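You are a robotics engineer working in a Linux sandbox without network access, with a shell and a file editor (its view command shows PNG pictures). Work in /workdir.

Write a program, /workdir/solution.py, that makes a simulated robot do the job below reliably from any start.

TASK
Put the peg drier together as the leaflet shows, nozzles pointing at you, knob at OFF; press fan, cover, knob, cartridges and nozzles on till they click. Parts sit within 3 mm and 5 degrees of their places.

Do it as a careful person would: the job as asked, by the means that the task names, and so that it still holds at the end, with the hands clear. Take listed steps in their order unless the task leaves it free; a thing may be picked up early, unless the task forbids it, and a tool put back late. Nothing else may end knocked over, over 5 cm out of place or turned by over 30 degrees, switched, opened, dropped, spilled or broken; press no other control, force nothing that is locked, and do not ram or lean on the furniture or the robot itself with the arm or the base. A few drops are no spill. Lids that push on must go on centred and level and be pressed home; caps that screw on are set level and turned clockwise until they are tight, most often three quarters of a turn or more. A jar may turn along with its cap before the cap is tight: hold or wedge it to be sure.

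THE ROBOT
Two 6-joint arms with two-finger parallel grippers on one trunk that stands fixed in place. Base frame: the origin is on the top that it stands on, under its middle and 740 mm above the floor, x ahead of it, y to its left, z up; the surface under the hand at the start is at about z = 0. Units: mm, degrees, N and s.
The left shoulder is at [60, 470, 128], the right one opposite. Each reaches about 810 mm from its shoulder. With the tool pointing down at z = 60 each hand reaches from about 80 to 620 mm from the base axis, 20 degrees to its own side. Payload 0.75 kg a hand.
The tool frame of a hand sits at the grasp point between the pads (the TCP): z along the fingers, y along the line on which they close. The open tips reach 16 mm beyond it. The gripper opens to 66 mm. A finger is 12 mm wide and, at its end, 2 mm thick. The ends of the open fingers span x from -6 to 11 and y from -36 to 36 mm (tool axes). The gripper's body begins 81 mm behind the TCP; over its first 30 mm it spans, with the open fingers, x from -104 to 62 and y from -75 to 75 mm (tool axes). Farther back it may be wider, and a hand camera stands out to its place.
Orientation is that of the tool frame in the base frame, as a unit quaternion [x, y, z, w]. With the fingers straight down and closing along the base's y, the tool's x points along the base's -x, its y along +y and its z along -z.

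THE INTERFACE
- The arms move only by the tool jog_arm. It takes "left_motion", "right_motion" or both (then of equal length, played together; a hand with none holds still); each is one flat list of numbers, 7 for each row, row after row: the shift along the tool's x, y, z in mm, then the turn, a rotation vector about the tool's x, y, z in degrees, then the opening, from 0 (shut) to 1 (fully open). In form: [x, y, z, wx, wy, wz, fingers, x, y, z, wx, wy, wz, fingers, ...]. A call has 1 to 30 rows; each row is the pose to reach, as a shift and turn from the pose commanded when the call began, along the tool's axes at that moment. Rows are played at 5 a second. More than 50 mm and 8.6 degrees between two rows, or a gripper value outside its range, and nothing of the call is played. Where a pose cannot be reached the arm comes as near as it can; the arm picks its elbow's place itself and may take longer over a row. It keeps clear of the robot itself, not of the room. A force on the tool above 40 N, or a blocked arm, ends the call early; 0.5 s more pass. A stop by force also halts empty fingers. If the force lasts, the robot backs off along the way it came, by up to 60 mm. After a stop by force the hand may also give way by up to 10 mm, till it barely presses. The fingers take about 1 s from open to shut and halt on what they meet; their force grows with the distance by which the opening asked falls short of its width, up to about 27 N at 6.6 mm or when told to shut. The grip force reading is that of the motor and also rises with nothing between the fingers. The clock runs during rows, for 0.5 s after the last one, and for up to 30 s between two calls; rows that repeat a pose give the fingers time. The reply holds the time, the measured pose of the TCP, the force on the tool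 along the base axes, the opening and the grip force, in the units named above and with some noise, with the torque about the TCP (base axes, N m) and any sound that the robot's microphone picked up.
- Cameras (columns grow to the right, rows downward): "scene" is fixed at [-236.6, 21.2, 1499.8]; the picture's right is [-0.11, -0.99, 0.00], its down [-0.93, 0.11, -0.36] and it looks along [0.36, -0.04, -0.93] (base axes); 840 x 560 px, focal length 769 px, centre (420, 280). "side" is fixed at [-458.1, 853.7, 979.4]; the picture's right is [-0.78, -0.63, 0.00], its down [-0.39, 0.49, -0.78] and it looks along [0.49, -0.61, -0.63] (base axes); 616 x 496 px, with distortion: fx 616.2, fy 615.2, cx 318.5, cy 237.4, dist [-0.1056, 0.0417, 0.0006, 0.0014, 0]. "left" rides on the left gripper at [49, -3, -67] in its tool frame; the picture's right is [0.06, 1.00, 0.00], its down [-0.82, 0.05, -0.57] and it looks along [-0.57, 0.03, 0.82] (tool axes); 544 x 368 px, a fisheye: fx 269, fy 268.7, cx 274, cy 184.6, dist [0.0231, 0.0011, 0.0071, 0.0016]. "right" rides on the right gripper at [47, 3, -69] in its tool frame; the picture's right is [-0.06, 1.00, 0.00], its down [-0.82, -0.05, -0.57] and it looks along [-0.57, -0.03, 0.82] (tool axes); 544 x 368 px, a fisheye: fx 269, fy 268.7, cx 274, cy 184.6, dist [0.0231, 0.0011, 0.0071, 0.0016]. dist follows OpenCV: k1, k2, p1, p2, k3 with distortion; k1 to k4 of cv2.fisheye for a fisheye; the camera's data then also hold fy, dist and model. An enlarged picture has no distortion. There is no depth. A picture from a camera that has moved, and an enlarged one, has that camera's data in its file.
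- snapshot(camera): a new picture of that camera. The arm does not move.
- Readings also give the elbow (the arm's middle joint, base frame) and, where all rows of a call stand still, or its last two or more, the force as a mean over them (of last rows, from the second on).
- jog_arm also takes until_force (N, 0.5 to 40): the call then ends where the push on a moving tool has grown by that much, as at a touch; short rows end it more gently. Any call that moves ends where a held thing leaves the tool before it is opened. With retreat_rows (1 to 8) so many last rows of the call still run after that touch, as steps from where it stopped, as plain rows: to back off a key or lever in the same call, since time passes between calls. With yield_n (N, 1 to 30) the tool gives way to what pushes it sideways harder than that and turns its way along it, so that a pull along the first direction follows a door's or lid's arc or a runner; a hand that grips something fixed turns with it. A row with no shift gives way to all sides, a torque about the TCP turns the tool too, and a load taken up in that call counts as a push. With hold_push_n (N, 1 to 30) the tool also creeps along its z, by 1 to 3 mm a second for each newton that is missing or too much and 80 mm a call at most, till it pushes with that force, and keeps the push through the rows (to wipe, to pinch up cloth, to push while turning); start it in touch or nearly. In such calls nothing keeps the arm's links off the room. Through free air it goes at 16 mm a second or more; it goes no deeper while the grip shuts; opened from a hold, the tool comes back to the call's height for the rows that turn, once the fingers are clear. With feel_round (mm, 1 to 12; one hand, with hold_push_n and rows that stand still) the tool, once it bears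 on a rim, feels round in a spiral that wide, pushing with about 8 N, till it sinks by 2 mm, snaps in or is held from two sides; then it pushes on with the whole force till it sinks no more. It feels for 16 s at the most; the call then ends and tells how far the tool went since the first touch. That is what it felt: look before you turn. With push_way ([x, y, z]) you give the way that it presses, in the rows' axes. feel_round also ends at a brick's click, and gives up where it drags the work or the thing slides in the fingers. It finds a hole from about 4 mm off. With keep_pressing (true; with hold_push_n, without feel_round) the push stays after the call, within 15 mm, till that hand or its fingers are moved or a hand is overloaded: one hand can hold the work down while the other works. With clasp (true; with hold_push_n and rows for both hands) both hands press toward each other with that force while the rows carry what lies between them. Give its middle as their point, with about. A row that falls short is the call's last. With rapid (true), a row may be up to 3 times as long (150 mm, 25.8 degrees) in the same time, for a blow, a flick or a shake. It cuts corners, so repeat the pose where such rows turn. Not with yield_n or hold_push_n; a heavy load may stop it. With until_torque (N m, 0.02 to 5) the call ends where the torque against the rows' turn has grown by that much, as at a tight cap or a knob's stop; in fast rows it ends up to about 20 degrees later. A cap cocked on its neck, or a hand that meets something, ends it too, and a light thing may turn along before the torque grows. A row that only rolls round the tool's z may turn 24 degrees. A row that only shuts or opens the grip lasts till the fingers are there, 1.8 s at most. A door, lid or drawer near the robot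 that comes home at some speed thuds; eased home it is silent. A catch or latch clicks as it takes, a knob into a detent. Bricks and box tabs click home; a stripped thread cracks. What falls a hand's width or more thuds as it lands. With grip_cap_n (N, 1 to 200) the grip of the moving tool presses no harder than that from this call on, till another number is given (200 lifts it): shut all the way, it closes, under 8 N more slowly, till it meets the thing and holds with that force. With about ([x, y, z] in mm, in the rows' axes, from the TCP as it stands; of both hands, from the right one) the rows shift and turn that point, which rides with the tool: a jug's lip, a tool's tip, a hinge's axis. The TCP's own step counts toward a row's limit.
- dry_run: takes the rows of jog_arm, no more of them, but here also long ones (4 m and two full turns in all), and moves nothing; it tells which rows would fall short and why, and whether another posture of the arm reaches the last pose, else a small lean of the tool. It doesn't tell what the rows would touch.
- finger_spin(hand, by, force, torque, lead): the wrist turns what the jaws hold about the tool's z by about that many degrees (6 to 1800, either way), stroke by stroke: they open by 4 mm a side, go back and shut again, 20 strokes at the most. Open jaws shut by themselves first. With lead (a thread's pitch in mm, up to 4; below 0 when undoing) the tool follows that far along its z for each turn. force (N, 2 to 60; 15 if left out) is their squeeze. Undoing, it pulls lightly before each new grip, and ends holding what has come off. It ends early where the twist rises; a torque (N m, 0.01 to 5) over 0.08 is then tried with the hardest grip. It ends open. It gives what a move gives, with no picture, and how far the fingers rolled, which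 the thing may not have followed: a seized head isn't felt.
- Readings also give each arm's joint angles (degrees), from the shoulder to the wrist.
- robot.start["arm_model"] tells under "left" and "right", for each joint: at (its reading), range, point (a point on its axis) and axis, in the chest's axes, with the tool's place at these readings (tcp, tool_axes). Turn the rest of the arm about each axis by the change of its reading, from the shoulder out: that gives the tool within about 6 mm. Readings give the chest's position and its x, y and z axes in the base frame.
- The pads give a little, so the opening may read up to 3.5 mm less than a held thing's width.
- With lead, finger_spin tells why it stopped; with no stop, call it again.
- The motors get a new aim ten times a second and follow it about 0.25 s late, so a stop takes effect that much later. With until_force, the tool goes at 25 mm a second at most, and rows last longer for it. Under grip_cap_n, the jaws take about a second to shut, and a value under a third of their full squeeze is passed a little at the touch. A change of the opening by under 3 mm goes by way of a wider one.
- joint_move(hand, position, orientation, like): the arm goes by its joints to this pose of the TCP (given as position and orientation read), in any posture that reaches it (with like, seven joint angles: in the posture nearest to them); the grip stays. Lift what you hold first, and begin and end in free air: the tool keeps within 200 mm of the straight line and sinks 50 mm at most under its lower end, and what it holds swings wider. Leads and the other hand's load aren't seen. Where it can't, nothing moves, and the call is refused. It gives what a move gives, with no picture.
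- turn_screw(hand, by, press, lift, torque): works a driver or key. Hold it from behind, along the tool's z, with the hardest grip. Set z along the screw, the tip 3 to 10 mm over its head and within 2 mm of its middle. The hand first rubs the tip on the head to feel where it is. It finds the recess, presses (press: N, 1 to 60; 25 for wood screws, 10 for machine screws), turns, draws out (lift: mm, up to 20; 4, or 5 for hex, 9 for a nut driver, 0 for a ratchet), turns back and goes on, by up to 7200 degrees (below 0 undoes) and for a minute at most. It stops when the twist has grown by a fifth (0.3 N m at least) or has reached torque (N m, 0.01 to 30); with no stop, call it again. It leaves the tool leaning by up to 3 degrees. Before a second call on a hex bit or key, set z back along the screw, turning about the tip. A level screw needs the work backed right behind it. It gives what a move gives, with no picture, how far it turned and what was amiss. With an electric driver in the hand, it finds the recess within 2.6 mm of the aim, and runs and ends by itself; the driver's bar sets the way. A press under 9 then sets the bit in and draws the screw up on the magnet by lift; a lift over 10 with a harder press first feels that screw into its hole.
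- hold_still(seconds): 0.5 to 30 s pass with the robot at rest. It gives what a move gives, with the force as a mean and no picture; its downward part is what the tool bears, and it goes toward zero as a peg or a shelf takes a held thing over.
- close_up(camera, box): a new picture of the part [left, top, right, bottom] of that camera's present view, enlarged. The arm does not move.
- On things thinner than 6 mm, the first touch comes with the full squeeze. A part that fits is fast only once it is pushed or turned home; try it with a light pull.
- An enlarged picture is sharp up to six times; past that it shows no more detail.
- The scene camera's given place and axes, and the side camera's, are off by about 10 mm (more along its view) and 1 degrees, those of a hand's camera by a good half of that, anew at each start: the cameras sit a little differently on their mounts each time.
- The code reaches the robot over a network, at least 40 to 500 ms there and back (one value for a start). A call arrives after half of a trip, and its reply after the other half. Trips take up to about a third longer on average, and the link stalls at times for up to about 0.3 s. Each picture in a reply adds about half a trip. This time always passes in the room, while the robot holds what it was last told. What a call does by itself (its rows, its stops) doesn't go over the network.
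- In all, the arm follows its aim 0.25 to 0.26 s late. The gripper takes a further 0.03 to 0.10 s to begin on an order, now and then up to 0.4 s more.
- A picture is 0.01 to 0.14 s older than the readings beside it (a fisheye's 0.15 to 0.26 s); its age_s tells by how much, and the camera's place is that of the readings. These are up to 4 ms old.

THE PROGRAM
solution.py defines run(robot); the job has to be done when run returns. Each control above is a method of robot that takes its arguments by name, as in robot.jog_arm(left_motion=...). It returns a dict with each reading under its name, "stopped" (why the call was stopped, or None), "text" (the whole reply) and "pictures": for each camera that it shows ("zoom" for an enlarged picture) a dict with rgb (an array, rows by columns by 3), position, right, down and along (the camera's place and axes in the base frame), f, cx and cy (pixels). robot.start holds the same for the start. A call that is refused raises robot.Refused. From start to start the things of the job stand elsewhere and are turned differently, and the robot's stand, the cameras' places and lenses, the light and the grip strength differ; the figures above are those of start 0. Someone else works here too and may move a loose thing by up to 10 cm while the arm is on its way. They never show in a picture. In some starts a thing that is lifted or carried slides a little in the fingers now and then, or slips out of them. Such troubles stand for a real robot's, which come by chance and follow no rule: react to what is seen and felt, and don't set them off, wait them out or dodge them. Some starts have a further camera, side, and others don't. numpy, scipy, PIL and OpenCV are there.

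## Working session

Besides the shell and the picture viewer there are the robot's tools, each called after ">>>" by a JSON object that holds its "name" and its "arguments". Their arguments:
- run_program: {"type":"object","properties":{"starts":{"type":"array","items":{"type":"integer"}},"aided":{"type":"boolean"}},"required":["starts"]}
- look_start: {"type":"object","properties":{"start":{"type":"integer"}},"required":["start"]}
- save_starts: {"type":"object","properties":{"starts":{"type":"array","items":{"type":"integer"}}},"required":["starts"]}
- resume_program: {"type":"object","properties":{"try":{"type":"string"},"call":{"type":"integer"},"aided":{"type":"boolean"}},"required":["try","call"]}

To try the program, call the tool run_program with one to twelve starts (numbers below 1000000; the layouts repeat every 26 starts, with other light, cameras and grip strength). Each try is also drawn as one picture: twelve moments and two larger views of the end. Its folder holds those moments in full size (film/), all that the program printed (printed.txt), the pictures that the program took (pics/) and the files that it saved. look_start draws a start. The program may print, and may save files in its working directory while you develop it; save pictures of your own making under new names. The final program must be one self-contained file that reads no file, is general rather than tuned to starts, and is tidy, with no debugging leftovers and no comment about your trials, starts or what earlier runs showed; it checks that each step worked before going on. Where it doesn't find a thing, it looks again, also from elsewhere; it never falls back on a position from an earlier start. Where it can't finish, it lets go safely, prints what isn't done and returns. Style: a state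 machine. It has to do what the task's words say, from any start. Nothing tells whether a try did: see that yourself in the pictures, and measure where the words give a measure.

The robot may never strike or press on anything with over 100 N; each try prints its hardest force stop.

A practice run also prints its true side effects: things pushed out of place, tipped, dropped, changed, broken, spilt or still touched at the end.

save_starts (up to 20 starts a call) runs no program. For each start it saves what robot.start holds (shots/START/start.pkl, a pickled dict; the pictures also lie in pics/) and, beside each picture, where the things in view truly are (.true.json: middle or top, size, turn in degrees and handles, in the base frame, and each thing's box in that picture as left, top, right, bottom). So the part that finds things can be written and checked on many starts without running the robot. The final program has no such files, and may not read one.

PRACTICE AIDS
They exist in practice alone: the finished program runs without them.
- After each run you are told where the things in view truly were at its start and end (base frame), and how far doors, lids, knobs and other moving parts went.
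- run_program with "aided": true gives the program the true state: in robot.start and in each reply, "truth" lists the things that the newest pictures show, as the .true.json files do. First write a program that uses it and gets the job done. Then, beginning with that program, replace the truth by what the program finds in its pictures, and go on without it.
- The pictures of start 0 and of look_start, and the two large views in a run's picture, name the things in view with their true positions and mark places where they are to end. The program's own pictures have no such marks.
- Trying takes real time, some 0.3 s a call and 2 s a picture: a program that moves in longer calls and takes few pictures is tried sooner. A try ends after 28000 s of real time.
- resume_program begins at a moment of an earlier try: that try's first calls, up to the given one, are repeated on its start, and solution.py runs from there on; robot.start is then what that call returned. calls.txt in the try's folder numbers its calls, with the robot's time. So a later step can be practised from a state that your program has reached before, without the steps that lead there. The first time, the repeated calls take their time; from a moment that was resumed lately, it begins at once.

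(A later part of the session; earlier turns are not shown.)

```bash
cd /workdir && cat src/f_plan.py
```

```text
# ---------------------------------------------------------------- planning

HEADINGS = np.arange(0, 360, 15.0)
LEANS = (-90, -75, -60, -48, -35, -25, -12, 0, 12, 25, 35, 48, 60, 75, 90)
FACING = -90.0
COLLAR_OPENING = 50.0
HOOK_PLAY = 16.0


class Hold:
    """The ways to grip one kind of part: a row for each place of the pads and lean, a column for each heading.

    `widths` gives the part's width between the pads at the headings that suit it, or at any. `twists` tells how
    far the shut fingers would push on the part above their pads, and so turn it.
    """

    def __init__(self, model, places, widths, best_lean=0.0):
        self.model = model
        rows = np.array([(*place, lean, rank) for rank, place in enumerate(places) for lean in LEANS])
        aside, height, self.leans, rank = rows.T[..., None]
        self.grasps = turn(Z, HEADINGS) @ shift(aside, 0, height) @ turn(Y, 180 + self.leans) @ shift(z=-PAD)
        self.widths = np.array([widths.get(heading % 180, widths.get("any", np.inf)) for heading in HEADINGS])
        self.opening = min(max(widths.values()) + 15, FULL_OPENING)
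        self.back = max(60, model.height - height.min() + 30)
        unsuited = np.where(np.isinf(self.widths), np.inf, 0)
        self.costs = np.minimum(((self.leans - best_lean) / 30) ** 2, 3) + rank.clip(0, 1) + unsuited
        beads = np.vstack([hand_beads(self.opening), [48, 0, -68, 30]])
        way_in = self.grasps[:, :, None] @ shift(z=np.array([0, -15, -30, -50]))
        self.costs[clearance(carry(way_in, beads[:, :3]), beads[:, 3], model.solids, 10).min(2) < 2.5] = np.inf
        shanks = [[finger_points(width, way)[18:] for way in (-1, 1)] for width in self.widths.clip(0, FULL_OPENING)]
        shanks = carry(self.grasps, np.reshape(shanks, (len(HEADINGS), -1, 3)))
        self.twists = (1.5 - clearance(shanks, np.zeros(1), model.solids, 10)).clip(0)

    def turned(self, costs, angle):
        """The costs of the grasps once the part is turned by the angle."""
        return np.roll(costs, -round(angle / 15), axis=1)

    def over_turns(self, costs):
        """The least cost of each grasp over the turns that leave the part looking the same, and that turn."""
        angles = np.arange(0, 360, self.model.period or 15)
        options = np.array([self.turned(costs, angle) for angle in angles])
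        return options.min(0), angles[options.argmin(0)]


HOLDS = {hold.model: hold for hold in (
    Hold(FAN, [(0, 23)], {"any": 14}),
    Hold(FILTER, [(0, 18)], {"any": 51}),
    Hold(COVER, [(0, 16)], {"any": 59}),
    Hold(CARTRIDGE, [(0, 28)], {90: 18, 0: 30}),
    Hold(KNOB, [(0, 11)], {"any": 32}),
    Hold(TRAY, [(0, 10), (25, 10), (-25, 10)], {90: 58}),
    Hold(TUBE, [(0, 120), (0, 85), (0, 50)], {"any": 30}, -10),
    Hold(NOZZLE, [(0, 25)], {"any": 34}, -10),
)}
TRAY_WALLS = [block((x - 1, x + 1), (-85, 85), (0, 16)) for x in (-28, 28)]
HOOK = Hold(Model("inside of a tray", None, [block((-29, 29), (-85, 85), (0, 2)), *TRAY_WALLS]), [(0, 13)], {"any": 0})


@dataclass
class Move:
    """One arm takes a part, with one of the grasps of a Hold, to a pose on the table or in a seat."""
    cost: float
    arm: Arm = None
    thing: Thing = None
    choice: tuple = None
    goal: np.ndarray = None
    seat: Seat = None
    dragged: bool = False

    @property
    def hold(self):
        return HOOK if self.dragged else HOLDS[self.thing.model]

    @property
    def tool(self):
        """The pose in which the hand takes the part."""
        return self.thing.pose @ self.hold.grasps[self.choice]


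NO_MOVE = Move(np.inf)


def cheapest(moves):
    return min([NO_MOVE, *moves], key=lambda move: move.cost)


def least(costs):
    """The least of the costs, and its row and column."""
    return costs.min(), np.unravel_index(costs.argmin(), costs.shape)


def strain(joints):
    """A cost for postures near a joint's limit or at full stretch."""
    room, stretch = slack(joints), (55 - joints[..., 2]).clip(0)
    return np.where(room > 0, 4 / (room.clip(0) + 2) + (stretch / 14) ** 2, np.inf)


def viewpoints(arm, target, distance, solids, room=25):
    """Clear postures from which the hand's camera sees the target, above the fingers, at that distance."""
    lean, heading, spin = np.array([(0, 0, spin) for spin in range(0, 360, 30)]
                                   + list(product((16, 32, 45), range(0, 360, 45), range(0, 360, 30)))).T
    sights = shift(*target) @ turn(Z, heading) @ turn(Y, 180 + lean) @ turn(Z, spin) @ shift(z=-distance)
    joints = arm.solve(sights @ inv(arm.camera @ turn(X, 12)))
    good = slack(joints) > 5
    if good.any():
        good[good] = arm.gaps(joints[good], solids, load=arm.load()) > room
    return joints[good], lean[good]


class Planner:
    """Chooses which arm takes which part where, and how the base is turned."""

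    def __init__(self, world, arms):
        self.world, self.arms = world, arms
        self.failures = []

    def costs(self, arm, hold, pose, solids, lift=40.0, among=True):
        """For each grasp of a part at this pose, how awkward it is to reach, leave and lift from there."""
        tools = pose @ hold.grasps
        stations = [tools, tools @ shift(z=-25), tools @ shift(z=-hold.back), shift(z=lift) @ tools]
        joints = arm.solve(np.stack(stations, 2))
        costs = strain(joints).max(2)
        costs[(np.ptp(joints, axis=2).max(-1) > 60) | ~np.asarray(among)] = np.inf
        possible = np.isfinite(costs)
        if possible.any():
            gaps = arm.gaps(joints[possible], solids, hold.opening, limit=16).min(1)
            costs[possible] += np.where(gaps > 1.5, 16 / gaps.clip(1) - 1, np.inf)
        for tool in (tool for failed, tool in self.failures if failed is arm):
            apart = motion_of(inv(tool) @ tools.reshape(-1, 4, 4)).reshape(*costs.shape, 6)
            costs += 6 * np.exp(-(norm(apart) / 40) ** 2)
        return costs

    def pick_costs(self, arm, thing, without=()):
        hold, solids = HOLDS[thing.model], self.world.obstacles([thing, *without])
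        return hold.costs + self.costs(arm, hold, thing.pose, solids, among=np.isfinite(hold.costs))

    def seat_costs(self, arm, seat, solids):
        hold, well = HOLDS[seat.model], 9 * (seat.model is FAN)
        pose = shift(z=well) @ self.world.at_seat(seat).pose
        elbows = np.nan_to_num(arm.solve(shift(z=seat.entry) @ pose @ hold.grasps)[..., 2])
        unsure = (hold.leans / 35) ** 4 + ((61 - elbows).clip(0) / (6 if seat.model in (TUBE, TRAY) else 12)) ** 2
        unsure += 5 * (np.cos(np.radians(HEADINGS)) ** 4 + hold.twists) * (seat.model is NOZZLE)
        return hold.over_turns(self.costs(arm, hold, pose, solids, seat.entry + 30) + unsure)

    def spots(self, model, arms, solids, count):
        """Roomy places on the table within the reach of all these arms, best first."""
        places = np.array(list(product(range(80, 600, 15), range(-570, 571, 15), [12.0])))
        places = places[(np.abs(carry(inv(self.world.table.pose), places)[:, :2]) < (360, 540)).all(1)]
        costs = sum(((norm(places - place_of(arm.foot)) - 400) / 200) ** 6 for arm in arms)
        places, costs = places[costs < 14], costs[costs < 14]
        gaps = clearance(places[:, None], np.array([min(model.radius, 28)]), solids, 70)
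        costs, chosen = costs + np.where(gaps > 8, 100 / gaps.clip(1), np.inf), []
        while len(chosen) < count and np.isfinite(costs).any():
            chosen += [shift(*places[costs.argmin(), :2])]
            costs[norm(places - places[costs.argmin()]) < 40] = np.inf
        return chosen

    def set_downs(self, arm, picks, onward=None, keep_out=(), without=()):
        """Yields moves that stand a part on the table; `picks` maps parts of one kind to their grasps' costs.

        `onward` is an arm that is to take the part from there, with the costs of its grasps at the seat.
        """
        picks = {thing: costs for thing, costs in picks.items() if np.isfinite(costs).any()}
        if not picks:
            return
        model = next(iter(picks)).model
        hold, arms = HOLDS[model], {arm, onward[0] if onward else arm}
        things = self.world.fixtures() + self.world.things([*without, *(picks if len(picks) == 1 else ())])
        for spot in self.spots(model, arms, things + list(keep_out), 6):
            there = {each: self.costs(each, hold, spot, things + GUARDS + [FLOOR]) for each in arms}
            gaps = Thing(model, spot @ turn(Z, HEADINGS)).gap(things + list(keep_out))
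            for angle, gap in zip(HEADINGS[gaps > 6], gaps[gaps > 6]):
                later = (hold.costs + hold.turned(there[onward[0]], angle) + onward[1]).min() if onward else 0
                for thing, costs in picks.items():
                    cost, choice = least(costs + hold.turned(there[arm], angle))
                    yield Move(cost + later + 40 / gap, arm, thing, choice, spot @ turn(Z, angle))

    def lay_downs(self, arm, thing, picks, without=()):
        """Yields moves that lay a lying part where it is easier to stand up; `picks` are its grasps' costs."""
        model, hold = thing.model, HOLDS[thing.model]
        if thing.upright or not model.lies or np.isinf(picks).all():
            return
        rest = max(model.lies, key=lambda rest: rest[Z, :3] @ thing.pose[Z, :3])
        from_above = np.isfinite(hold.costs) & (tilt_of(rest @ hold.grasps) > 130)
        things = self.world.fixtures() + self.world.things([thing, *without])
        for spot in self.spots(model, [arm], things, 4):
            standing = self.costs(arm, hold, spot, things + GUARDS + [FLOOR]).min(1, keepdims=True)
            for pose in spot @ turn(Z, HEADINGS[::2]) @ rest:
                gap = Thing(model, pose).gap(things)
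                if gap > 10:
                    there = self.costs(arm, hold, pose, things + GUARDS + [FLOOR], among=from_above)
                    cost, choice = least(picks + there)
                    yield Move(cost + (hold.costs + there + standing).min() + 40 / gap, arm, thing, choice, pose)

    def drags(self, thing, without=()):
        """Yields moves that hook the fingers into a tray and pull it sideways, to where they can straddle it."""
        if thing.model is not TRAY or not thing.upright:
            return
        hold, without = HOLDS[TRAY], [thing, *without]
        solids, things = self.world.obstacles(without), self.world.things(without)
        for arm, distance in product(self.arms, (-60, -35, 35, 60)):
            goal = thing.pose @ shift(distance)
            on_table = (np.abs(carry(inv(self.world.table.pose) @ goal, TRAY.corners)[:, :2]) < (400, 600)).all()
            if on_table and Thing(TRAY, goal).gap(self.world.fixtures() + things) > 3:
                ends = thing.pose, goal @ shift(np.sign(distance) * HOOK_PLAY)
                cost, choice = least(HOOK.costs + sum(self.costs(arm, HOOK, pose, solids) for pose in ends))
                later = min((hold.costs + self.costs(each, hold, goal, solids)).min() for each in self.arms)
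                yield Move(cost + later + 2, arm, thing, choice, goal, dragged=True)

    def toward(self, seat, without=()):
        """The best first move for filling a seat: straight there, or by way of the table."""
        loose, room = [thing for thing in self.world.loose if thing not in without], self.world.at_seat(seat).solids()
        squatters = {thing for thing in loose if thing.gap(room) < -3}
        things = [thing for thing in loose if thing.model is seat.model and squatters <= {thing}]
        picks = {arm: {thing: self.pick_costs(arm, thing, without) for thing in things} for arm in self.arms}
        places = {arm: self.seat_costs(arm, seat, self.world.obstacles(without)) for arm in self.arms}
        moves = []
        for arm, thing in product(self.arms, things):
            cost, choice = least(picks[arm][thing] + places[arm][0])
            moves += [Move(cost - 3, arm, thing, choice, seat.pose @ turn(Z, places[arm][1][choice]), seat)]
        for arm, other in product(self.arms, repeat=2):
            floor = min([costs.min() for costs in picks[arm].values()], default=np.inf) + places[other][0].min()
            if floor + 3 < cheapest(moves).cost:
                moves += self.set_downs(arm, picks[arm], (other, places[other][0]), without=without)
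        onward = min((costs + HOLDS[seat.model].costs).min() for costs, _ in places.values()) + 6
        for arm, thing in product(self.arms, things):
            if picks[arm][thing].min() + onward + 6 < cheapest(moves).cost:
                moves += [replace(move, cost=move.cost + onward)
                          for move in self.lay_downs(arm, thing, picks[arm][thing], without)]
        for thing in things:
            if onward + 4 < cheapest(moves).cost:
                moves += [replace(move, cost=move.cost + onward) for move in self.drags(thing, without)]
        return cheapest(moves)

    def aside(self, thing, keep_out):
        """The best move that gets a part out of the way."""
        picks = {arm: self.pick_costs(arm, thing) for arm in self.arms}
        move = cheapest(move for arm in self.arms for move in self.set_downs(arm, {thing: picks[arm]}, None, keep_out))
        if move is NO_MOVE:
            move = cheapest(move for arm in self.arms for move in self.lay_downs(arm, thing, picks[arm]))
        if min(costs.min() for costs in picks.values()) > 8:
            move = cheapest([move, *self.drags(thing)])
        return move

    def put_away(self, move):
        """The best way to free a hand that is in the middle of a move."""
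        picks = np.full(move.hold.costs.shape, np.inf)
        picks[move.choice] = 0
        best = cheapest(self.set_downs(move.arm, {move.thing: picks}))
        return cheapest(self.lay_downs(move.arm, move.thing, picks)) if best is NO_MOVE else best

    def hemmed_in(self, seat, step):
        """How hard a seat would be to reach if it were the last of its step."""
        others = solids_of(self.world.at_seat(other) for other in step if other is not seat)
        solids = self.world.obstacles(self.world.loose) + others
        return min((self.seat_costs(arm, seat, solids)[0] + HOLDS[seat.model].costs).min() for arm in self.arms)

    def next_move(self, step):
        """The next move of a step, which may be to shift a part that is in the way."""
        seats = [seat for seat in step if not seat.filled]
        if len(seats) > 1:
            seats.sort(key=lambda seat: -self.hemmed_in(seat, step))
        move = self.toward(seats[0])
        if move is not NO_MOVE:
            return move
        loose = self.world.loose
        wanted = [thing for thing in loose if thing.model is seats[0].model] + [self.world.at_seat(seats[0])]
        for thing in sorted(loose, key=lambda thing: min(norm(thing.middle - near.middle) for near in wanted)):
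            if self.toward(seats[0], [thing]) is not NO_MOVE:
                keep_out = [lathe((130, 0), (130, 60)).at(level(near.pose, 0)) for near in wanted + [thing]]
                move = self.aside(thing, keep_out)
                if move is not NO_MOVE:
                    return move
        return cheapest(self.toward(seat) for seat in seats[1:])

    def base_paths(self):
        """Ways to slide the base to a free place and turn its front to the robot, best first.

        Each comes with the poses of its first stroke, the room it sweeps and the parts that stand there.
        """
        start, fixtures = self.world.base.pose, self.world.fixtures()
        rim = np.vstack([rectangle(0, 0, z, 162, 97, spacing=20)[:, :3] for z in (-50, -12)] + [BASE.solids[0].corners])
        needed, options = wrap(FACING - yaw_of(start)), []
        angles = [angle + 3 * np.sign(angle) for angle in (needed, needed - 360 * np.sign(needed)) if abs(angle) < 200]
        for x, y, angle, wait in product(range(255, 346, 15), range(-60, 91, 15), angles, (0, 3, 6)):
            turns = np.append(np.zeros(wait), np.linspace(0, angle, 8 + int(abs(angle) / 7)))
            slide = np.array([x, y, DECK]) - place_of(start)
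            path = shift(*np.outer(slide, np.minimum(np.arange(len(turns)) / 7, 1))) @ start @ turn(Z, turns)
            gaps = clearance(carry(path, rim), np.zeros(1), fixtures, 15)
            if gaps.min() < min(gaps[0] - 1, 10) or gaps[7:].min() < 10:
                continue
            swept = [BASE.solids[0].at(pose) for pose in path]
            ahead = [thing for thing in self.world.loose if thing.gap(swept) < 10]
            first = path[np.abs(turns) <= (abs(angle) / 2 if abs(angle) > 110 else 111)]
            cost = len(ahead) + np.hypot(x - 300, y + 10) / 50 + norm(slide) * (1 + wait / 3) / 100 + abs(angle) / 100
            options += [(cost, first, swept, ahead)]
        return [option[1:] for option in sorted(options, key=lambda option: option[0])]

    def collar_paths(self, path):
        """Tool poses for two hands that come down on opposite collars, take the base along the path and rise."""
        lean, heading = np.array(list(product((0, -12, 12, -24, 24), HEADINGS))).T
        hands = shift(z=4.5 + np.abs(lean) / 12) @ turn(Z, heading) @ turn(Y, 180 + lean) @ shift(-3, 0, -13)
        raised = np.vstack([shift(z=50) @ path[:1], path, shift(z=50) @ path[-1:]])
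        solids, best = self.world.obstacles([self.world.base]), (np.inf, None)
        for x, y in SOCKETS:
            total, tools, others = 0.0, {}, []
            for arm, way in zip(self.arms, (1, -1)):
                options = raised @ shift(way * x, way * y) @ hands[:, None]
                joints = arm.solve(options)
                costs = strain(joints).max(1) + (lean / 15) ** 2
                costs[np.abs(np.diff(joints, axis=1)).max((1, 2)) > 25] = np.inf
                possible = np.isfinite(costs)
                if not possible.any():
                    break
                gaps = np.min([arm.gaps(joints[possible, k], solids + (others[k] if others else []), COLLAR_OPENING)
                               for k in range(len(raised))], 0)
                costs[possible] += np.where(gaps > 8, 60 / gaps.clip(1), np.inf)
                total, tools[arm] = total + costs.min(), options[costs.argmin()]
                others = [arm.solids(posture) for posture in joints[costs.argmin()]] if np.isfinite(total) else []
            else:
                best = min(best, (total, tools), key=lambda entry: entry[0])
        return best[1]

    def next_for_base(self):
        """What to do next for turning the base: a move that clears a part away, or else the hands' paths."""
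        for path, swept, ahead in self.base_paths()[:12]:
            moves = (self.aside(thing, swept) for thing in ahead)
            move = next((move for move in moves if move is not NO_MOVE), NO_MOVE)
            tools = None if ahead else self.collar_paths(path)
            if tools or move is not NO_MOVE:
                return move, tools and (path, tools)
        return NO_MOVE, None
```

```bash
cd /workdir && python - <<'E'
import cv2,numpy as np,glob
d='runs/031_start335/fits/'
ims=[cv2.imread(d+n+'.jpg') for n in ('0193_check_filter','0220_sight_filter')]
import pickle
fs=sorted(glob.glob(d+'*_survey.jpg')); print([f[-15:-11] for f in fs[:24]])
for f in fs:
    if 255<int(f[-15:-11])<275: print(f,cv2.imread(f).shape)
ims.append(cv2.imread(glob.glob('runs/031_start334/fits/0169_check_filter.jpg')[0]))
cv2.imwrite('v/f335.png',np.hstack([cv2.resize(i,(520,520)) for i in ims]))
E
grep -n "check_filter" runs/0{26,30,31}_start*/log.txt | cut -c1-150
```

```text
['0072', '0083', '0206', '0217', '0241', '0251', '0262', '0266', '0269', '0272', '0275', '0278', '0281', '0284', '0288', '0291', '0294', '0297', '0300', '0303', '0317', '0327', '0339', '0344']
runs/031_start335/fits/0262_survey.jpg (1322, 1918, 3)
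runs/031_start335/fits/0266_survey.jpg (544, 544, 3)
runs/031_start335/fits/0269_survey.jpg (544, 544, 3)
runs/031_start335/fits/0272_survey.jpg (544, 544, 3)
runs/026_start138/log.txt:167:    fit 0320_check_filter a=0.63 [-0.55 -0.06 -1.2   1.46  0.14 -2.29]
runs/026_start138/log.txt:168:    fit 0320_check_filter a=0.41 [ 0.26 -0.32  3.21  3.68  2.04  0.99]
runs/026_start142/log.txt:112:    fit 0194_check_filter a=0.58 [ 0.17  0.26 -0.85 -1.06 -1.16 -1.4 ]
runs/026_start142/log.txt:113:    fit 0194_check_filter a=0.52 [-0.88  0.73 -6.01 -0.84 -0.5   0.01]
runs/026_start145/log.txt:132:    fit 0267_check_filter a=0.89 [-0.81  0.35 -0.91  1.3   1.4  -1.48]
runs/026_start145/log.txt:133:    fit 0267_check_filter a=0.85 [-0.16 -0.42 -6.07  0.91  1.    0.09]
runs/026_start146/log.txt:97:    fit 0202_check_filter a=0.64 [ 0.64  0.56 -1.01  1.57  0.15  1.92]
runs/026_start146/log.txt:98:    fit 0202_check_filter a=0.46 [ 1.11  1.27  2.17  5.56  0.22 -0.88]
runs/026_start147/log.txt:158:    fit 0326_check_filter a=0.91 [ 0.45  1.86 -1.74  1.92 -1.18 -0.88]
runs/026_start147/log.txt:159:    fit 0326_check_filter a=0.37 [ 0.12 -3.95 -2.39 -6.49 -2.45  0.61]
runs/026_start150/log.txt:125:    fit 0292_check_filter a=0.59 [-0.25 -0.16 -1.34  1.27 -0.78  1.11]
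runs/026_start150/log.txt:126:    fit 0292_check_filter a=0.45 [ 0.28  0.89  2.27  3.21 -1.41 -0.65]
runs/026_start154/log.txt:288:    fit 0559_check_filter a=0.86 [-1.43  0.05 -2.25  0.35  1.89  1.55]
runs/026_start154/log.txt:289:    fit 0559_check_filter a=0.70 [ 0.62  0.35 -6.64  0.43 -1.96  2.33]
runs/026_start162/log.txt:100:    fit 0204_check_filter a=0.64 [-0.45 -0.36 -1.45  1.28  0.61  2.64]
runs/026_start162/log.txt:101:    fit 0204_check_filter a=0.44 [-1.13  0.75  2.18  3.58  2.61  0.93]
runs/026_start163/log.txt:128:    fit 0228_check_filter a=0.65 [ 0.72  0.58 -0.99  1.72 -0.44  3.59]
runs/026_start163/log.txt:129:    fit 0228_check_filter a=0.39 [ 0.6   1.12 -1.06 -0.65  0.6   1.67]
runs/026_start175/log.txt:75:    fit 0151_check_filter a=0.65 [ 0.59 -0.15 -1.12 -1.13 -0.89  0.35]
runs/026_start175/log.txt:76:    fit 0151_check_filter a=0.39 [ 2.75 -1.95 -3.25 -5.57 -5.34  5.55]
runs/026_start178/log.txt:72:    fit 0148_check_filter a=0.88 [-1.32 -0.53 -1.35 -1.64  1.88 -0.91]
runs/026_start178/log.txt:73:    fit 0148_check_filter a=0.87 [-0.56 -0.19 -6.6  -1.4   1.4  -0.45]
runs/026_start179/log.txt:81:    fit 0154_check_filter a=0.63 [-1.1   0.51 -1.21  1.33  0.81  2.09]
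runs/026_start179/log.txt:82:    fit 0154_check_filter a=0.38 [-1.11  1.87 -0.45  0.18  1.43 -1.13]
runs/030_start1/log.txt:195:    fit 0384_check_filter a=0.68 [-0.39 -0.71 -1.4  -0.5  -1.27  1.06]
runs/030_start1/log.txt:196:    fit 0384_check_filter a=0.63 [-1.39 -0.4  -6.6  -0.24 -0.71 -0.84]
runs/030_start221/log.txt:159:    fit 0424_check_filter a=0.70 [ 1.26 -0.53 -1.02  0.77 -0.5  -1.87]
runs/030_start221/log.txt:160:    fit 0424_check_filter a=0.46 [ 2.11  0.78  2.45  3.17 -1.79 -0.61]
runs/030_start226/log.txt:185:    fit 0386_check_filter a=0.90 [ 0.55 -1.32 -1.17 -1.46 -1.45  2.31]
runs/030_start226/log.txt:186:    fit 0386_check_filter a=0.89 [-0.21 -0.94 -6.43 -1.18 -1.07  0.36]
runs/030_start243/log.txt:145:    fit 0281_check_filter a=0.89 [-1.24  0.31 -1.38 -0.73  1.38  0.75]
runs/030_start243/log.txt:146:    fit 0281_check_filter a=0.85 [-0.51  0.45 -6.75 -0.57  1.01  1.02]
runs/030_start323/log.txt:93:    fit 0210_check_filter a=0.83 [-0.74  0.26 -1.33  0.94  1.57  0.79]
runs/030_start323/log.txt:94:    fit 0210_check_filter a=0.81 [ 0.2  -0.2  -6.42  0.8   0.97  0.99]
runs/030_start330/log.txt:206:    fit 0435_check_filter a=0.64 [  2.9    0.35   1.4   -0.96 -11.55   1.69]
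runs/030_start330/log.txt:207:    fit 0435_check_filter a=0.56 [  2.28   0.33  -3.42  -0.04 -10.48  -1.33]
runs/030_start330/log.txt:245:    fit 0498_check_filter a=0.90 [-0.17  1.14 -1.03  1.64  1.02  1.3 ]
runs/030_start330/log.txt:246:    fit 0498_check_filter a=0.53 [ 4.54 -0.02 -3.14  0.3  -3.26 -1.46]
runs/030_start39/log.txt:304:    fit 0997_check_filter a=0.91 [ 0.83 -1.72 -1.38 -0.79 -1.97  2.02]
runs/030_start39/log.txt:305:    fit 0997_check_filter a=0.89 [ 0.02 -1.53 -6.65 -0.62 -1.51  0.93]
runs/030_start53/log.txt:170:    fit 0349_check_filter a=0.64 [ 1.18 -0.31 -1.38 -0.37 -1.97 -0.82]
runs/030_start53/log.txt:171:    fit 0349_check_filter a=0.60 [ 0.1  -0.38 -6.58 -0.48 -1.27  0.76]
runs/030_start79/log.txt:186:    fit 0568_check_filter a=0.64 [ 0.23 -0.47 -1.53 -0.23 -1.42  0.61]
runs/030_start79/log.txt:187:    fit 0568_check_filter a=0.60 [-0.94 -0.16 -6.72 -0.06 -0.63 -1.9 ]
runs/030_start91/log.txt:120:    fit 0283_check_filter a=0.91 [ 0.88 -0.83 -1.88 -0.72 -1.93  0.73]
runs/030_start91/log.txt:121:    fit 0283_check_filter a=0.86 [-0.43 -0.52 -6.78 -0.46 -1.25 -2.79]
runs/031_start13/log.txt:120:    fit 0172_check_filter a=0.66 [ 0.85  1.72 -0.41  1.9  -1.03  2.15]
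runs/031_start13/log.txt:121:    fit 0172_check_filter a=0.63 [ 0.51  0.65 -5.58  1.26 -0.74 -0.06]
runs/031_start323/log.txt:120:    fit 0194_check_filter a=0.88 [ 0.86  0.72 -1.3   1.16 -1.28  0.01]
runs/031_start323/log.txt:121:    fit 0194_check_filter a=0.83 [ 0.25  0.05 -6.53  0.74 -1.   -1.18]
runs/031_start334/log.txt:109:    fit 0169_check_filter a=0.89 [-2.67  1.46  0.43  7.6   5.89  0.27]
runs/031_start334/log.txt:110:    fit 0169_check_filter a=0.87 [-2.85  2.56 -5.11  7.54  6.01 -2.  ]
runs/031_start334/log.txt:143:    fit 0216_check_filter a=0.86 [-0.64  0.03 -0.84 -0.49  1.4  -0.2 ]
runs/031_start334/log.txt:144:    fit 0216_check_filter a=0.85 [ 0.21  0.63 -6.01 -0.07  0.96  2.56]
runs/031_start335/log.txt:131:    fit 0193_check_filter a=0.60 [-1.77  2.38 -0.42  3.95  7.85 -1.93]
runs/031_start335/log.txt:132:    fit 0193_check_filter a=0.41 [-1.85  2.15 -3.78  5.58  7.05 -1.79]
runs/031_start336/log.txt:134:    fit 0285_check_filter a=0.81 [ 1.75  0.43 -0.76  0.18 -1.79 -1.82]
runs/031_start336/log.txt:135:    fit 0285_check_filter a=0.80 [ 0.85  0.28 -5.99 -0.19 -1.29  1.47]
runs/031_start337/log.txt:122:    fit 0170_check_filter a=0.78 [ 0.92 -0.1  -1.15 -1.07 -2.23  1.49]
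runs/031_start337/log.txt:123:    fit 0170_check_filter a=0.73 [-0.06 -0.08 -6.29 -1.12 -1.64 -1.08]
runs/031_start344/log.txt:114:    fit 0148_check_filter a=0.63 [-0.02  0.69 -1.16  1.49  0.64 -0.25]
runs/031_start344/log.txt:115:    fit 0148_check_filter a=0.44 [-1.02  1.5   1.96  1.17  2.18 -2.08]
runs/031_start345/log.txt:93:    fit 0157_check_filter a=0.68 [ 0.83  0.17 -1.43  1.36  0.31  0.15]
runs/031_start345/log.txt:94:    fit 0157_check_filter a=0.42 [ 1.31  1.35 -0.68  0.67  1.11  1.19]
runs/031_start352/log.txt:90:    fit 0167_check_filter a=0.73 [-0.92 -0.03 -0.85  0.99 -0.58 -1.66]
runs/031_start352/log.txt:91:    fit 0167_check_filter a=0.44 [ 0.11  0.48 -0.73  0.61 -0.31 -2.4 ]
runs/031_start354/log.txt:90:    fit 0154_check_filter a=0.60 [ 0.5  -0.02 -0.91  1.2  -1.02  2.28]
runs/031_start354/log.txt:91:    fit 0154_check_filter a=0.38 [ 0.65  1.18 -1.37  0.42  0.62  0.89]
runs/031_start39/log.txt:136:    fit 0193_check_filter a=0.67 [-1.28 -0.17 -0.64 -1.28  0.11  2.23]
runs/031_start39/log.txt:137:    fit 0193_check_filter a=0.66 [-1.31  0.66 -6.01 -0.77  0.18  0.77]
runs/031_start79/log.txt:142:    fit 0294_check_filter a=0.64 [ 0.96  0.46 -1.26  0.13 -1.86  1.58]
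runs/031_start79/log.txt:143:    fit 0294_check_filter a=0.58 [ 0.24  0.65 -6.64  0.17 -1.39  0.23]
```

View /workdir/v/f335.png

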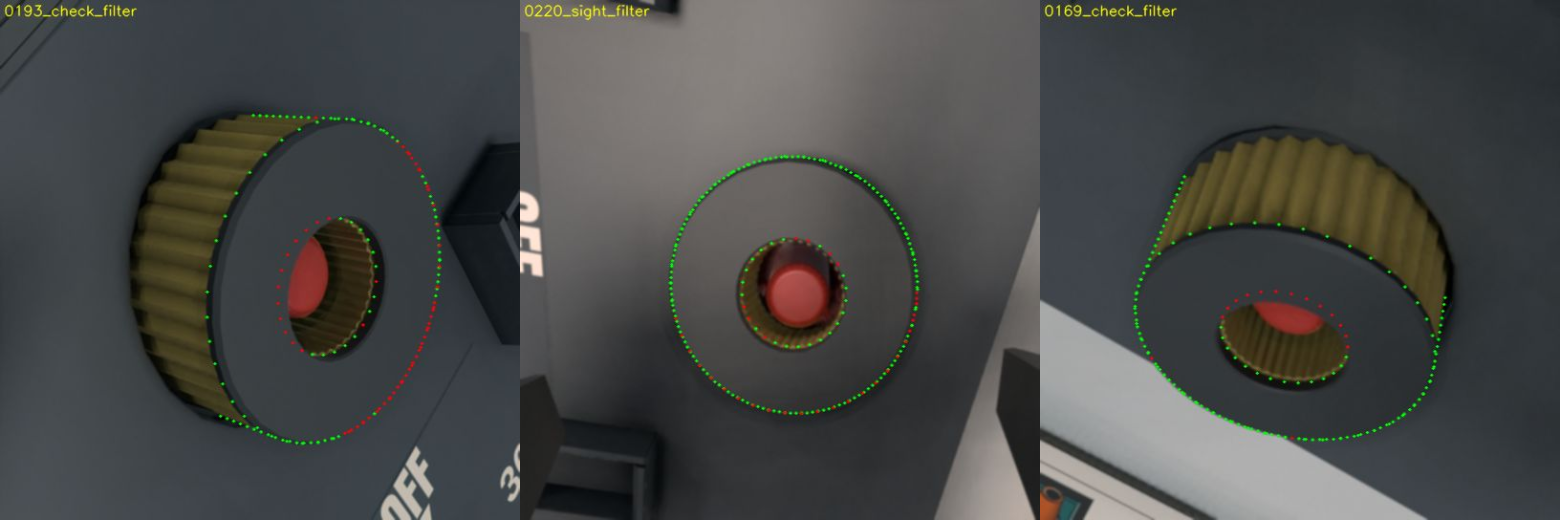

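```bash
cd /workdir && ls runs/031_start335/ runs/031_start335/film; sed -n 95,150p runs/031_start334/log.txt | cut -c1-170; cat dev/dbg.py; cat dev/replay.py | head -40
```

```text
runs/031_start335/:
calls.pkl
calls.txt
film
film.png
fits
log.txt
pics
printed.txt
solution.py
texts.txt

runs/031_start335/film:
00_0s.png
01_57s.png
02_99s.png
03_194s.png
04_283s.png
05_460s.png
06_652s.png
07_973s.png
08_1153s.png
09_1445s.png
10_1693s.png
11_2067s.png
    fit 0142_fit_held_filter a=0.83 [-0.13 -0.04  0.35 -0.02 -1.82  0.46]
    fit 0144_measure_base_base a=0.92 [0.07 0.06 0.56 0.09 0.02 0.07]
ENTER #145 t=243
      ease #146 miss [0.23 0.74 0.33] rot [-0.07 -0.03  0.12] h 22.3 off [0.23 0.74] F [ 11. -21.   2.]
      ease #147 miss [-0.71 -0.2   1.22] rot [0.02 0.04 0.11] h 18.2 off [-0.71 -0.2 ] F [ 12. -21.   2.]
      ease #148 miss [-0.79  0.41  0.22] rot [ 0.08  0.2  -0.41] h 13.2 off [-0.79  0.41] F [ 12. -20.   1.]
      ease #149 miss [-0.46  0.01 -0.99] rot [0.2  0.36 0.07] h 10.0 off [-0.46  0.01] F [-8. 13. -2.]
      ease #150 miss [-0.75  0.26 -1.28] rot [0.02 0.03 0.14] h 8.2 off [-0.75  0.26] F [-9. 16. -2.]
      ease #151 miss [-0.65  0.16 -0.28] rot [0.02 0.03 0.14] h 8.2 off [-0.65  0.16] F [-9. 16. -2.]
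      touch(6) #151-161 [8.22 7.92 6.21 6.32 5.01 4.81 3.61 3.01 1.61 1.61 0.71] off [-0.65  0.16] [ 0.65 -0.49] F [ 4. -7. 13.]
PRESS #161 t=258
      press(5,) #163 miss [-0.32  0.43  3.  ] rot [ 0.09 -0.04  0.35] h -0.2 off [ 0.35 -0.13] F [-7. 14.  5.]
CHECK #163 t=261
      press(3,) #164 miss [-0.19  0.48 -0.29] rot [-0.16 -0.17 -0.09] F [-7. 14.  1.]
    fit 0169_check_filter a=0.89 [-2.67  1.46  0.43  7.6   5.89  0.27]
    fit 0169_check_filter a=0.87 [-2.85  2.56 -5.11  7.54  6.01 -2.  ]
  SETBACK the filter does not sit in its place #169
RECOVER #169 t=270
SURVEY #171 t=273
    missing [] base [280.16 -39.79  62.  ] -90.0
SEARCH #181 t=280
PLAN #181 t=280
  == right filter [326. -40.  69.] tilt 10 lean 12 head 135.0 cost 2.0 seat [ 0. 45. -7.] cpu 0.3
APPROACH #181 t=280
    fit 0184_sight_filter a=0.83 [-0.78  2.23  1.44 -0.04 -0.08  0.  ]
    fit 0184_sight_filter a=0.83 [-2.16  0.    1.55 -0.03 -0.07  0.  ]
PICK #184 t=303
      ease #186 miss [ 0.18 -0.   -2.03] rot [0.17 0.32 0.08] F [3. 3. 3.]
      ease #187 miss [ 0.44 -0.21 -0.07] rot [0.03 0.13 0.09] F [ 0. -1.  4.]
      ease #188 miss [ 1.   -0.53  0.52] rot [-0.05  0.02  0.18] F [2. 2. 4.]
      ease #189 miss [ 0.31 -0.2   0.61] rot [-0.14  0.08  0.23] F [2. 2. 4.]
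    opening 49.3
LINE_UP #191 t=313
    peek [-12.59  15.54  -0.  ] shown 0.58 q3 73
    fit 0194_fit_held_filter a=0.90 [-1.08  0.26  0.8   0.75 -0.72  0.42]
    fit 0196_measure_base_base a=0.95 [-0.14  0.61  0.25 -0.1   0.05 -0.09]
ENTER #197 t=320
      ease #198 miss [-0.68 -0.56  0.6 ] rot [-0.12  0.1   0.01] h 22.6 off [-0.68 -0.56] F [ 8. 13. -0.]
      ease #199 miss [ 0.96 -0.73 -1.49] rot [-0.02 -0.13  0.05] h 15.5 off [ 0.96 -0.73] F [-2. -3.  1.]
      ease #200 miss [ 0.88 -0.36  0.11] rot [-0.02 -0.14  0.07] h 13.1 off [ 0.88 -0.36] F [0. 1. 6.]
      ease #201 miss [-0.55  0.55 -0.12] rot [-0.07 -0.24 -0.09] h 10.9 off [-0.55  0.55] F [ 0. -0.  4.]
      ease #202 miss [0.38 0.51 0.33] rot [-0.12  0.09 -0.17] h 9.8 off [0.38 0.51] F [2. 2. 4.]
      ease #203 miss [-0.27 -0.01 -1.05] rot [ 0.04  0.11 -0.21] h 7.4 off [-0.27 -0.01] F [ 0. -1.  3.]
      touch(6) #203-207 [7.45 6.55 3.36 2.36 0.86] off [-0.27 -0.01] [-0.19 -0.99] F [-2. -2.  4.]
PRESS #207 t=329
      press(5,) #210 miss [-0.03  0.4   3.52] rot [-0.12  0.49 -0.33] h -1.1 off [-0.3  -0.31] F [-1. -0.  9.]
CHECK #210 t=333
      press(3,) #211 miss [-0.1  -0.01 -0.  ] rot [-0.01 -0.01  0.09] F [0. 1. 3.]
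    fit 0216_check_filter a=0.86 [-0.64  0.03 -0.84 -0.49  1.4  -0.2 ]
    fit 0216_check_filter a=0.85 [ 0.21  0.63 -6.01 -0.07  0.96  2.56]
PLAN #216 t=342
  == left cover [387. 226.  12.] tilt 0 lean -12 head 45.0 cost -0.6 seat [ 0. 45.  0.] cpu 0.3
APPROACH #218 t=350
    fit 0221_sight_cover a=0.97 [ 1.98 -1.11  0.52 -0.27  0.27  0.  ]
    fit 0221_sight_cover a=0.97 [-0.48 -0.59  0.52 -0.27  0.27  0.  ]
PICK #221 t=357
from lib import *
import pickle
np.set_printoptions(linewidth=200,suppress=True,precision=2)
def draw(view,items,k=1,crop=False,text=''):
    im=(view.rgb*150).clip(0,255).astype('u1')[...,::-1].copy(); allp=[]
    if k!=1: im=cv2.resize(im,None,fx=k,fy=k,interpolation=cv2.INTER_CUBIC)
    for model,pose in items:
        m=match_edges(view,model,pose,1.0)
        for r in m:
            p=(view.pixels(r[:3])+.5)*k-.5; good=abs(r[6])<np.hypot(.5,r[8]) and r[7]>.3; allp.append(p)
            cv2.circle(im,(int(p[0]*16),int(p[1]*16)),16,(0,255,0) if good else (0,0,255),-1,cv2.LINE_AA,4)
    if crop and allp:
        a=np.array(allp); c=(a.min(0)+a.max(0))/2; h=(a.max(0)-a.min(0)).max()*.6+5
        im=cv2.warpAffine(im,np.array([[1,0,h-c[0]],[0,1,h-c[1]]])*crop/(2*h),(crop,crop),flags=cv2.INTER_LINEAR)
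    if text: cv2.putText(im,text,(4,16),0,.5,(0,255,255),1,cv2.LINE_AA)
    return im
def sheet(ims,cols,name='/workdir/v/a.png'):
    h=max(i.shape[0] for i in ims); w=max(i.shape[1] for i in ims)
    ims=[np.pad(i,((0,h-i.shape[0]),(0,w-i.shape[1]),(0,0))) for i in ims]; ims+=[ims[0]*0]*(-len(ims)%cols)
    cv2.imwrite(name,np.vstack([np.hstack(ims[j:j+cols]) for j in range(0,len(ims),cols)]))

def unpack(f):
    d=pickle.load(open(f,'rb')) if isinstance(f,str) else f; rgb=d['rgb'].astype('f4')/100 if 'rgb' in d else (lambda a:(a/np.float32(140)+np.float32(1e-3))*(a.max(2,keepdims=True)>2))(cv2.imdecode(d['jpg'],1))
    v=View(rgb,d['f'],d['centre'],d['pose'],[Solid(c,p.astype(float)) for c,p in d['screens']]); v.items=d.get('items'); return v
def image(v): return (v.rgb*150).clip(0,255).astype('u1')[...,::-1].copy()
def runfile(n,name):
    import glob; return sorted(glob.glob(f'/workdir/runs/*_start{n}/fits/*_{name}.pkl'))
import sys,glob,json,pickle; sys.path.insert(0,'/workdir/dev')
from dbg import *
from PIL import Image
def picture(f):
    j=json.load(open(f[:-4]+'.json')); j=j.get('camera',j) if isinstance(j.get('camera'),dict) else j
    return {**{k:(np.array(v) if isinstance(v,list) else v) for k,v in j.items()},'rgb':np.array(Image.open(f).convert('RGB'))}
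class Replay:
    def __init__(s,run,gain=1):
        d=f'/workdir/runs/{run}/pics'; s.gain=gain; s.start=dict(pictures={c:s.get(f'{d}/000_{c}.png') for c in ('scene','left','right')})
        s.files=iter(sorted(glob.glob(d+'/*_zoom.png'),key=lambda f:int(f.split('/')[-1].split('_')[0])))
    def get(s,f):
        p=picture(f); p['rgb']=(p['rgb']*float(s.gain)).clip(0,255).astype('u1'); return p
    def close_up(s,camera,box): return dict(pictures=dict(zoom=s.get(next(s.files))))
def first_view(run,gain=1):
    v=scene_view(Replay(run,gain)); v.screens=[s.at(p) for h in SHOULDERS for body,p in zip((UPPER_ARM,LOWER_ARM,GRIPPER),links(shift(*SHOULDERS[h]),STOWED)) for s in body]; return v
```

```bash
cd /workdir && grep -H -B6 "SETBACK.*\(left the tool\|slipped out\|does not show in the hand\)" runs/0{22,23,24,25,26,30,31}_start*/log.txt 2>/dev/null | grep -E "SETBACK|-(LINE_UP|ENTER|SET_DOWN|PICK|PRESS|TURN_BASE)" | cut -c1-170; grep -H "left the tool\|slipped" runs/027*/printed.txt | cut -c1-160; sed -n '/#226 /,/#231 /p' runs/031_start335/texts.txt | cut -c1-260
python - <<'E'
import cv2,numpy as np
d='runs/031_start335/fits/'
a=cv2.imread(d+'0241_survey.jpg'); b=cv2.imread(d+'0266_survey.jpg'); c=cv2.imread(d+'0269_survey.jpg')
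cv2.imwrite('v/g335.png',np.hstack([cv2.resize(a,(790,544)),b,c]))
E
```

```text
runs/022_start10/log.txt:  SETBACK stopped in row 2 (left hand): the held thing left the tool; the commanded pose is now the measured one #163
runs/022_start20/log.txt:  SETBACK stopped in row 3 (left hand): the held thing left the tool; the commanded pose is now the measured one #139
runs/022_start20/log.txt-SET_DOWN #650 t=861
runs/022_start20/log.txt:  SETBACK stopped in row 11 (left hand): the held thing left the tool; the commanded pose is now the measured one #651
runs/022_start23/log.txt-PICK #322 t=465
runs/022_start23/log.txt:  SETBACK stopped in row 6 (left hand): the held thing left the tool; the commanded pose is now the measured one #329
runs/022_start23/log.txt-SET_DOWN #712 t=1001
runs/022_start23/log.txt:  SETBACK stopped in row 1 (right hand): the held thing left the tool; the commanded pose is now the measured one #713
runs/022_start24/log.txt-LINE_UP #539 t=831
runs/022_start24/log.txt:  SETBACK stopped in row 9 (left hand): the held thing left the tool; the commanded pose is now the measured one #540
runs/022_start24/log.txt-PICK #556 t=862
runs/022_start24/log.txt:  SETBACK stopped in row 6 (left hand): the held thing left the tool; the commanded pose is now the measured one #563
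runs/022_start5/log.txt-LINE_UP #426 t=672
runs/022_start5/log.txt:  SETBACK the knob does not show in the hand #433
runs/023_start59/log.txt-LINE_UP #614 t=977
runs/023_start59/log.txt:  SETBACK stopped in row 10 (left hand): the held thing left the tool; the commanded pose is now the measured one #615
runs/023_start71/log.txt-PICK #897 t=1471
runs/023_start71/log.txt:  SETBACK stopped in row 6 (left hand): the held thing left the tool; the commanded pose is now the measured one #904
runs/024_start139/log.txt:  SETBACK stopped in row 3 (left hand): the held thing left the tool; the commanded pose is now the measured one #167
runs/024_start139/log.txt-SET_DOWN #1022 t=1372
runs/024_start139/log.txt:  SETBACK stopped in row 1 (right hand): the held thing left the tool; the commanded pose is now the measured one #1023
runs/024_start148/log.txt-SET_DOWN #1111 t=1959
runs/024_start148/log.txt:  SETBACK stopped in row 1 (right hand): the held thing left the tool; the commanded pose is now the measured one #1112
runs/024_start151/log.txt-LINE_UP #489 t=780
runs/024_start151/log.txt:  SETBACK stopped in row 1 (right hand): the held thing left the tool; the commanded pose is now the measured one #490
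runs/026_start150/log.txt:  SETBACK stopped in row 3 (left hand): the held thing left the tool; the commanded pose is now the measured one #149
runs/026_start154/log.txt:  SETBACK stopped in row 3 (right hand): the held thing left the tool; the commanded pose is now the measured one #145
runs/030_start1/log.txt:  SETBACK stopped in row 3 (left hand): the held thing left the tool; the commanded pose is now the measured one #145
runs/030_start1/log.txt:  SETBACK stopped in row 3 (right hand): the held thing left the tool; the commanded pose is now the measured one #194
runs/030_start226/log.txt:  SETBACK stopped in row 3 (left hand): the held thing left the tool; the commanded pose is now the measured one #176
runs/030_start243/log.txt:  SETBACK stopped in row 3 (left hand): the held thing left the tool; the commanded pose is now the measured one #188
runs/030_start330/log.txt:  SETBACK stopped in row 3 (left hand): the held thing left the tool; the commanded pose is now the measured one #166
runs/031_start335/log.txt-LINE_UP #227 t=467
runs/031_start335/log.txt:  SETBACK stopped in row 8 (right hand): the held thing left the tool; the commanded pose is now the measured one #228
runs/027_start213/printed.txt:SET_DOWN: stopped in row 12 (right hand): the held thing left the tool; the commanded pose is now the measured one
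runs/027_start218/printed.txt:TURN_BASE: stopped in row 3 (left hand): the held thing left the tool; the commanded pose is now the measured one
runs/027_start228/printed.txt:TURN_BASE: stopped in row 3 (left hand): the held thing left the tool; the commanded pose is now the measured one
#226 jog_arm {'right_motion': (2, [0.0, -0.0, -0.0, -0.0, 0.0, -0.0, 0.0])}
time_s: 464.9
#227 jog_arm {'right_motion': (6, [5.091, 0.148, -62.753, -1.53, 1.379, -0.353, 0.0])}
time_s: 467.1
#228 jog_arm {'right_motion': (8, [11.99, -9.24, 32.347, 0.083, 7.087, 13.631, 0.0])}
time_s: 469.7 | stopped in row 8 (right hand): the held thing left the tool; the commanded pose is now the measured one
#229 joint_move {'hand': 'left', 'position': [349.5235773497818, 469.1109390893686, 819.5945125414103], 'orientation': [0.002837697249077681, 0.4567872305669535, 0.01794462677911072, 0.8893904450999313], 'like': [1.4217359765048332, -12.140861771463708, 0.0, 3
time_s: 470.9
#230 joint_move {'hand': 'right', 'position': [397.55250207945807, -41.29329698892641, 159.58713812355768], 'orientation': [0.6626912046072201, 0.7417370153887809, 0.08455682312891241, -0.05930186338320798], 'like': [49.380192544407784, 32.430676572999175, 0.0
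time_s: 472.1
#231 jog_arm {'right_motion': (2, [0.0, -0.0, 0.0, 0.0, -0.0, -0.0, 0.758])}
```

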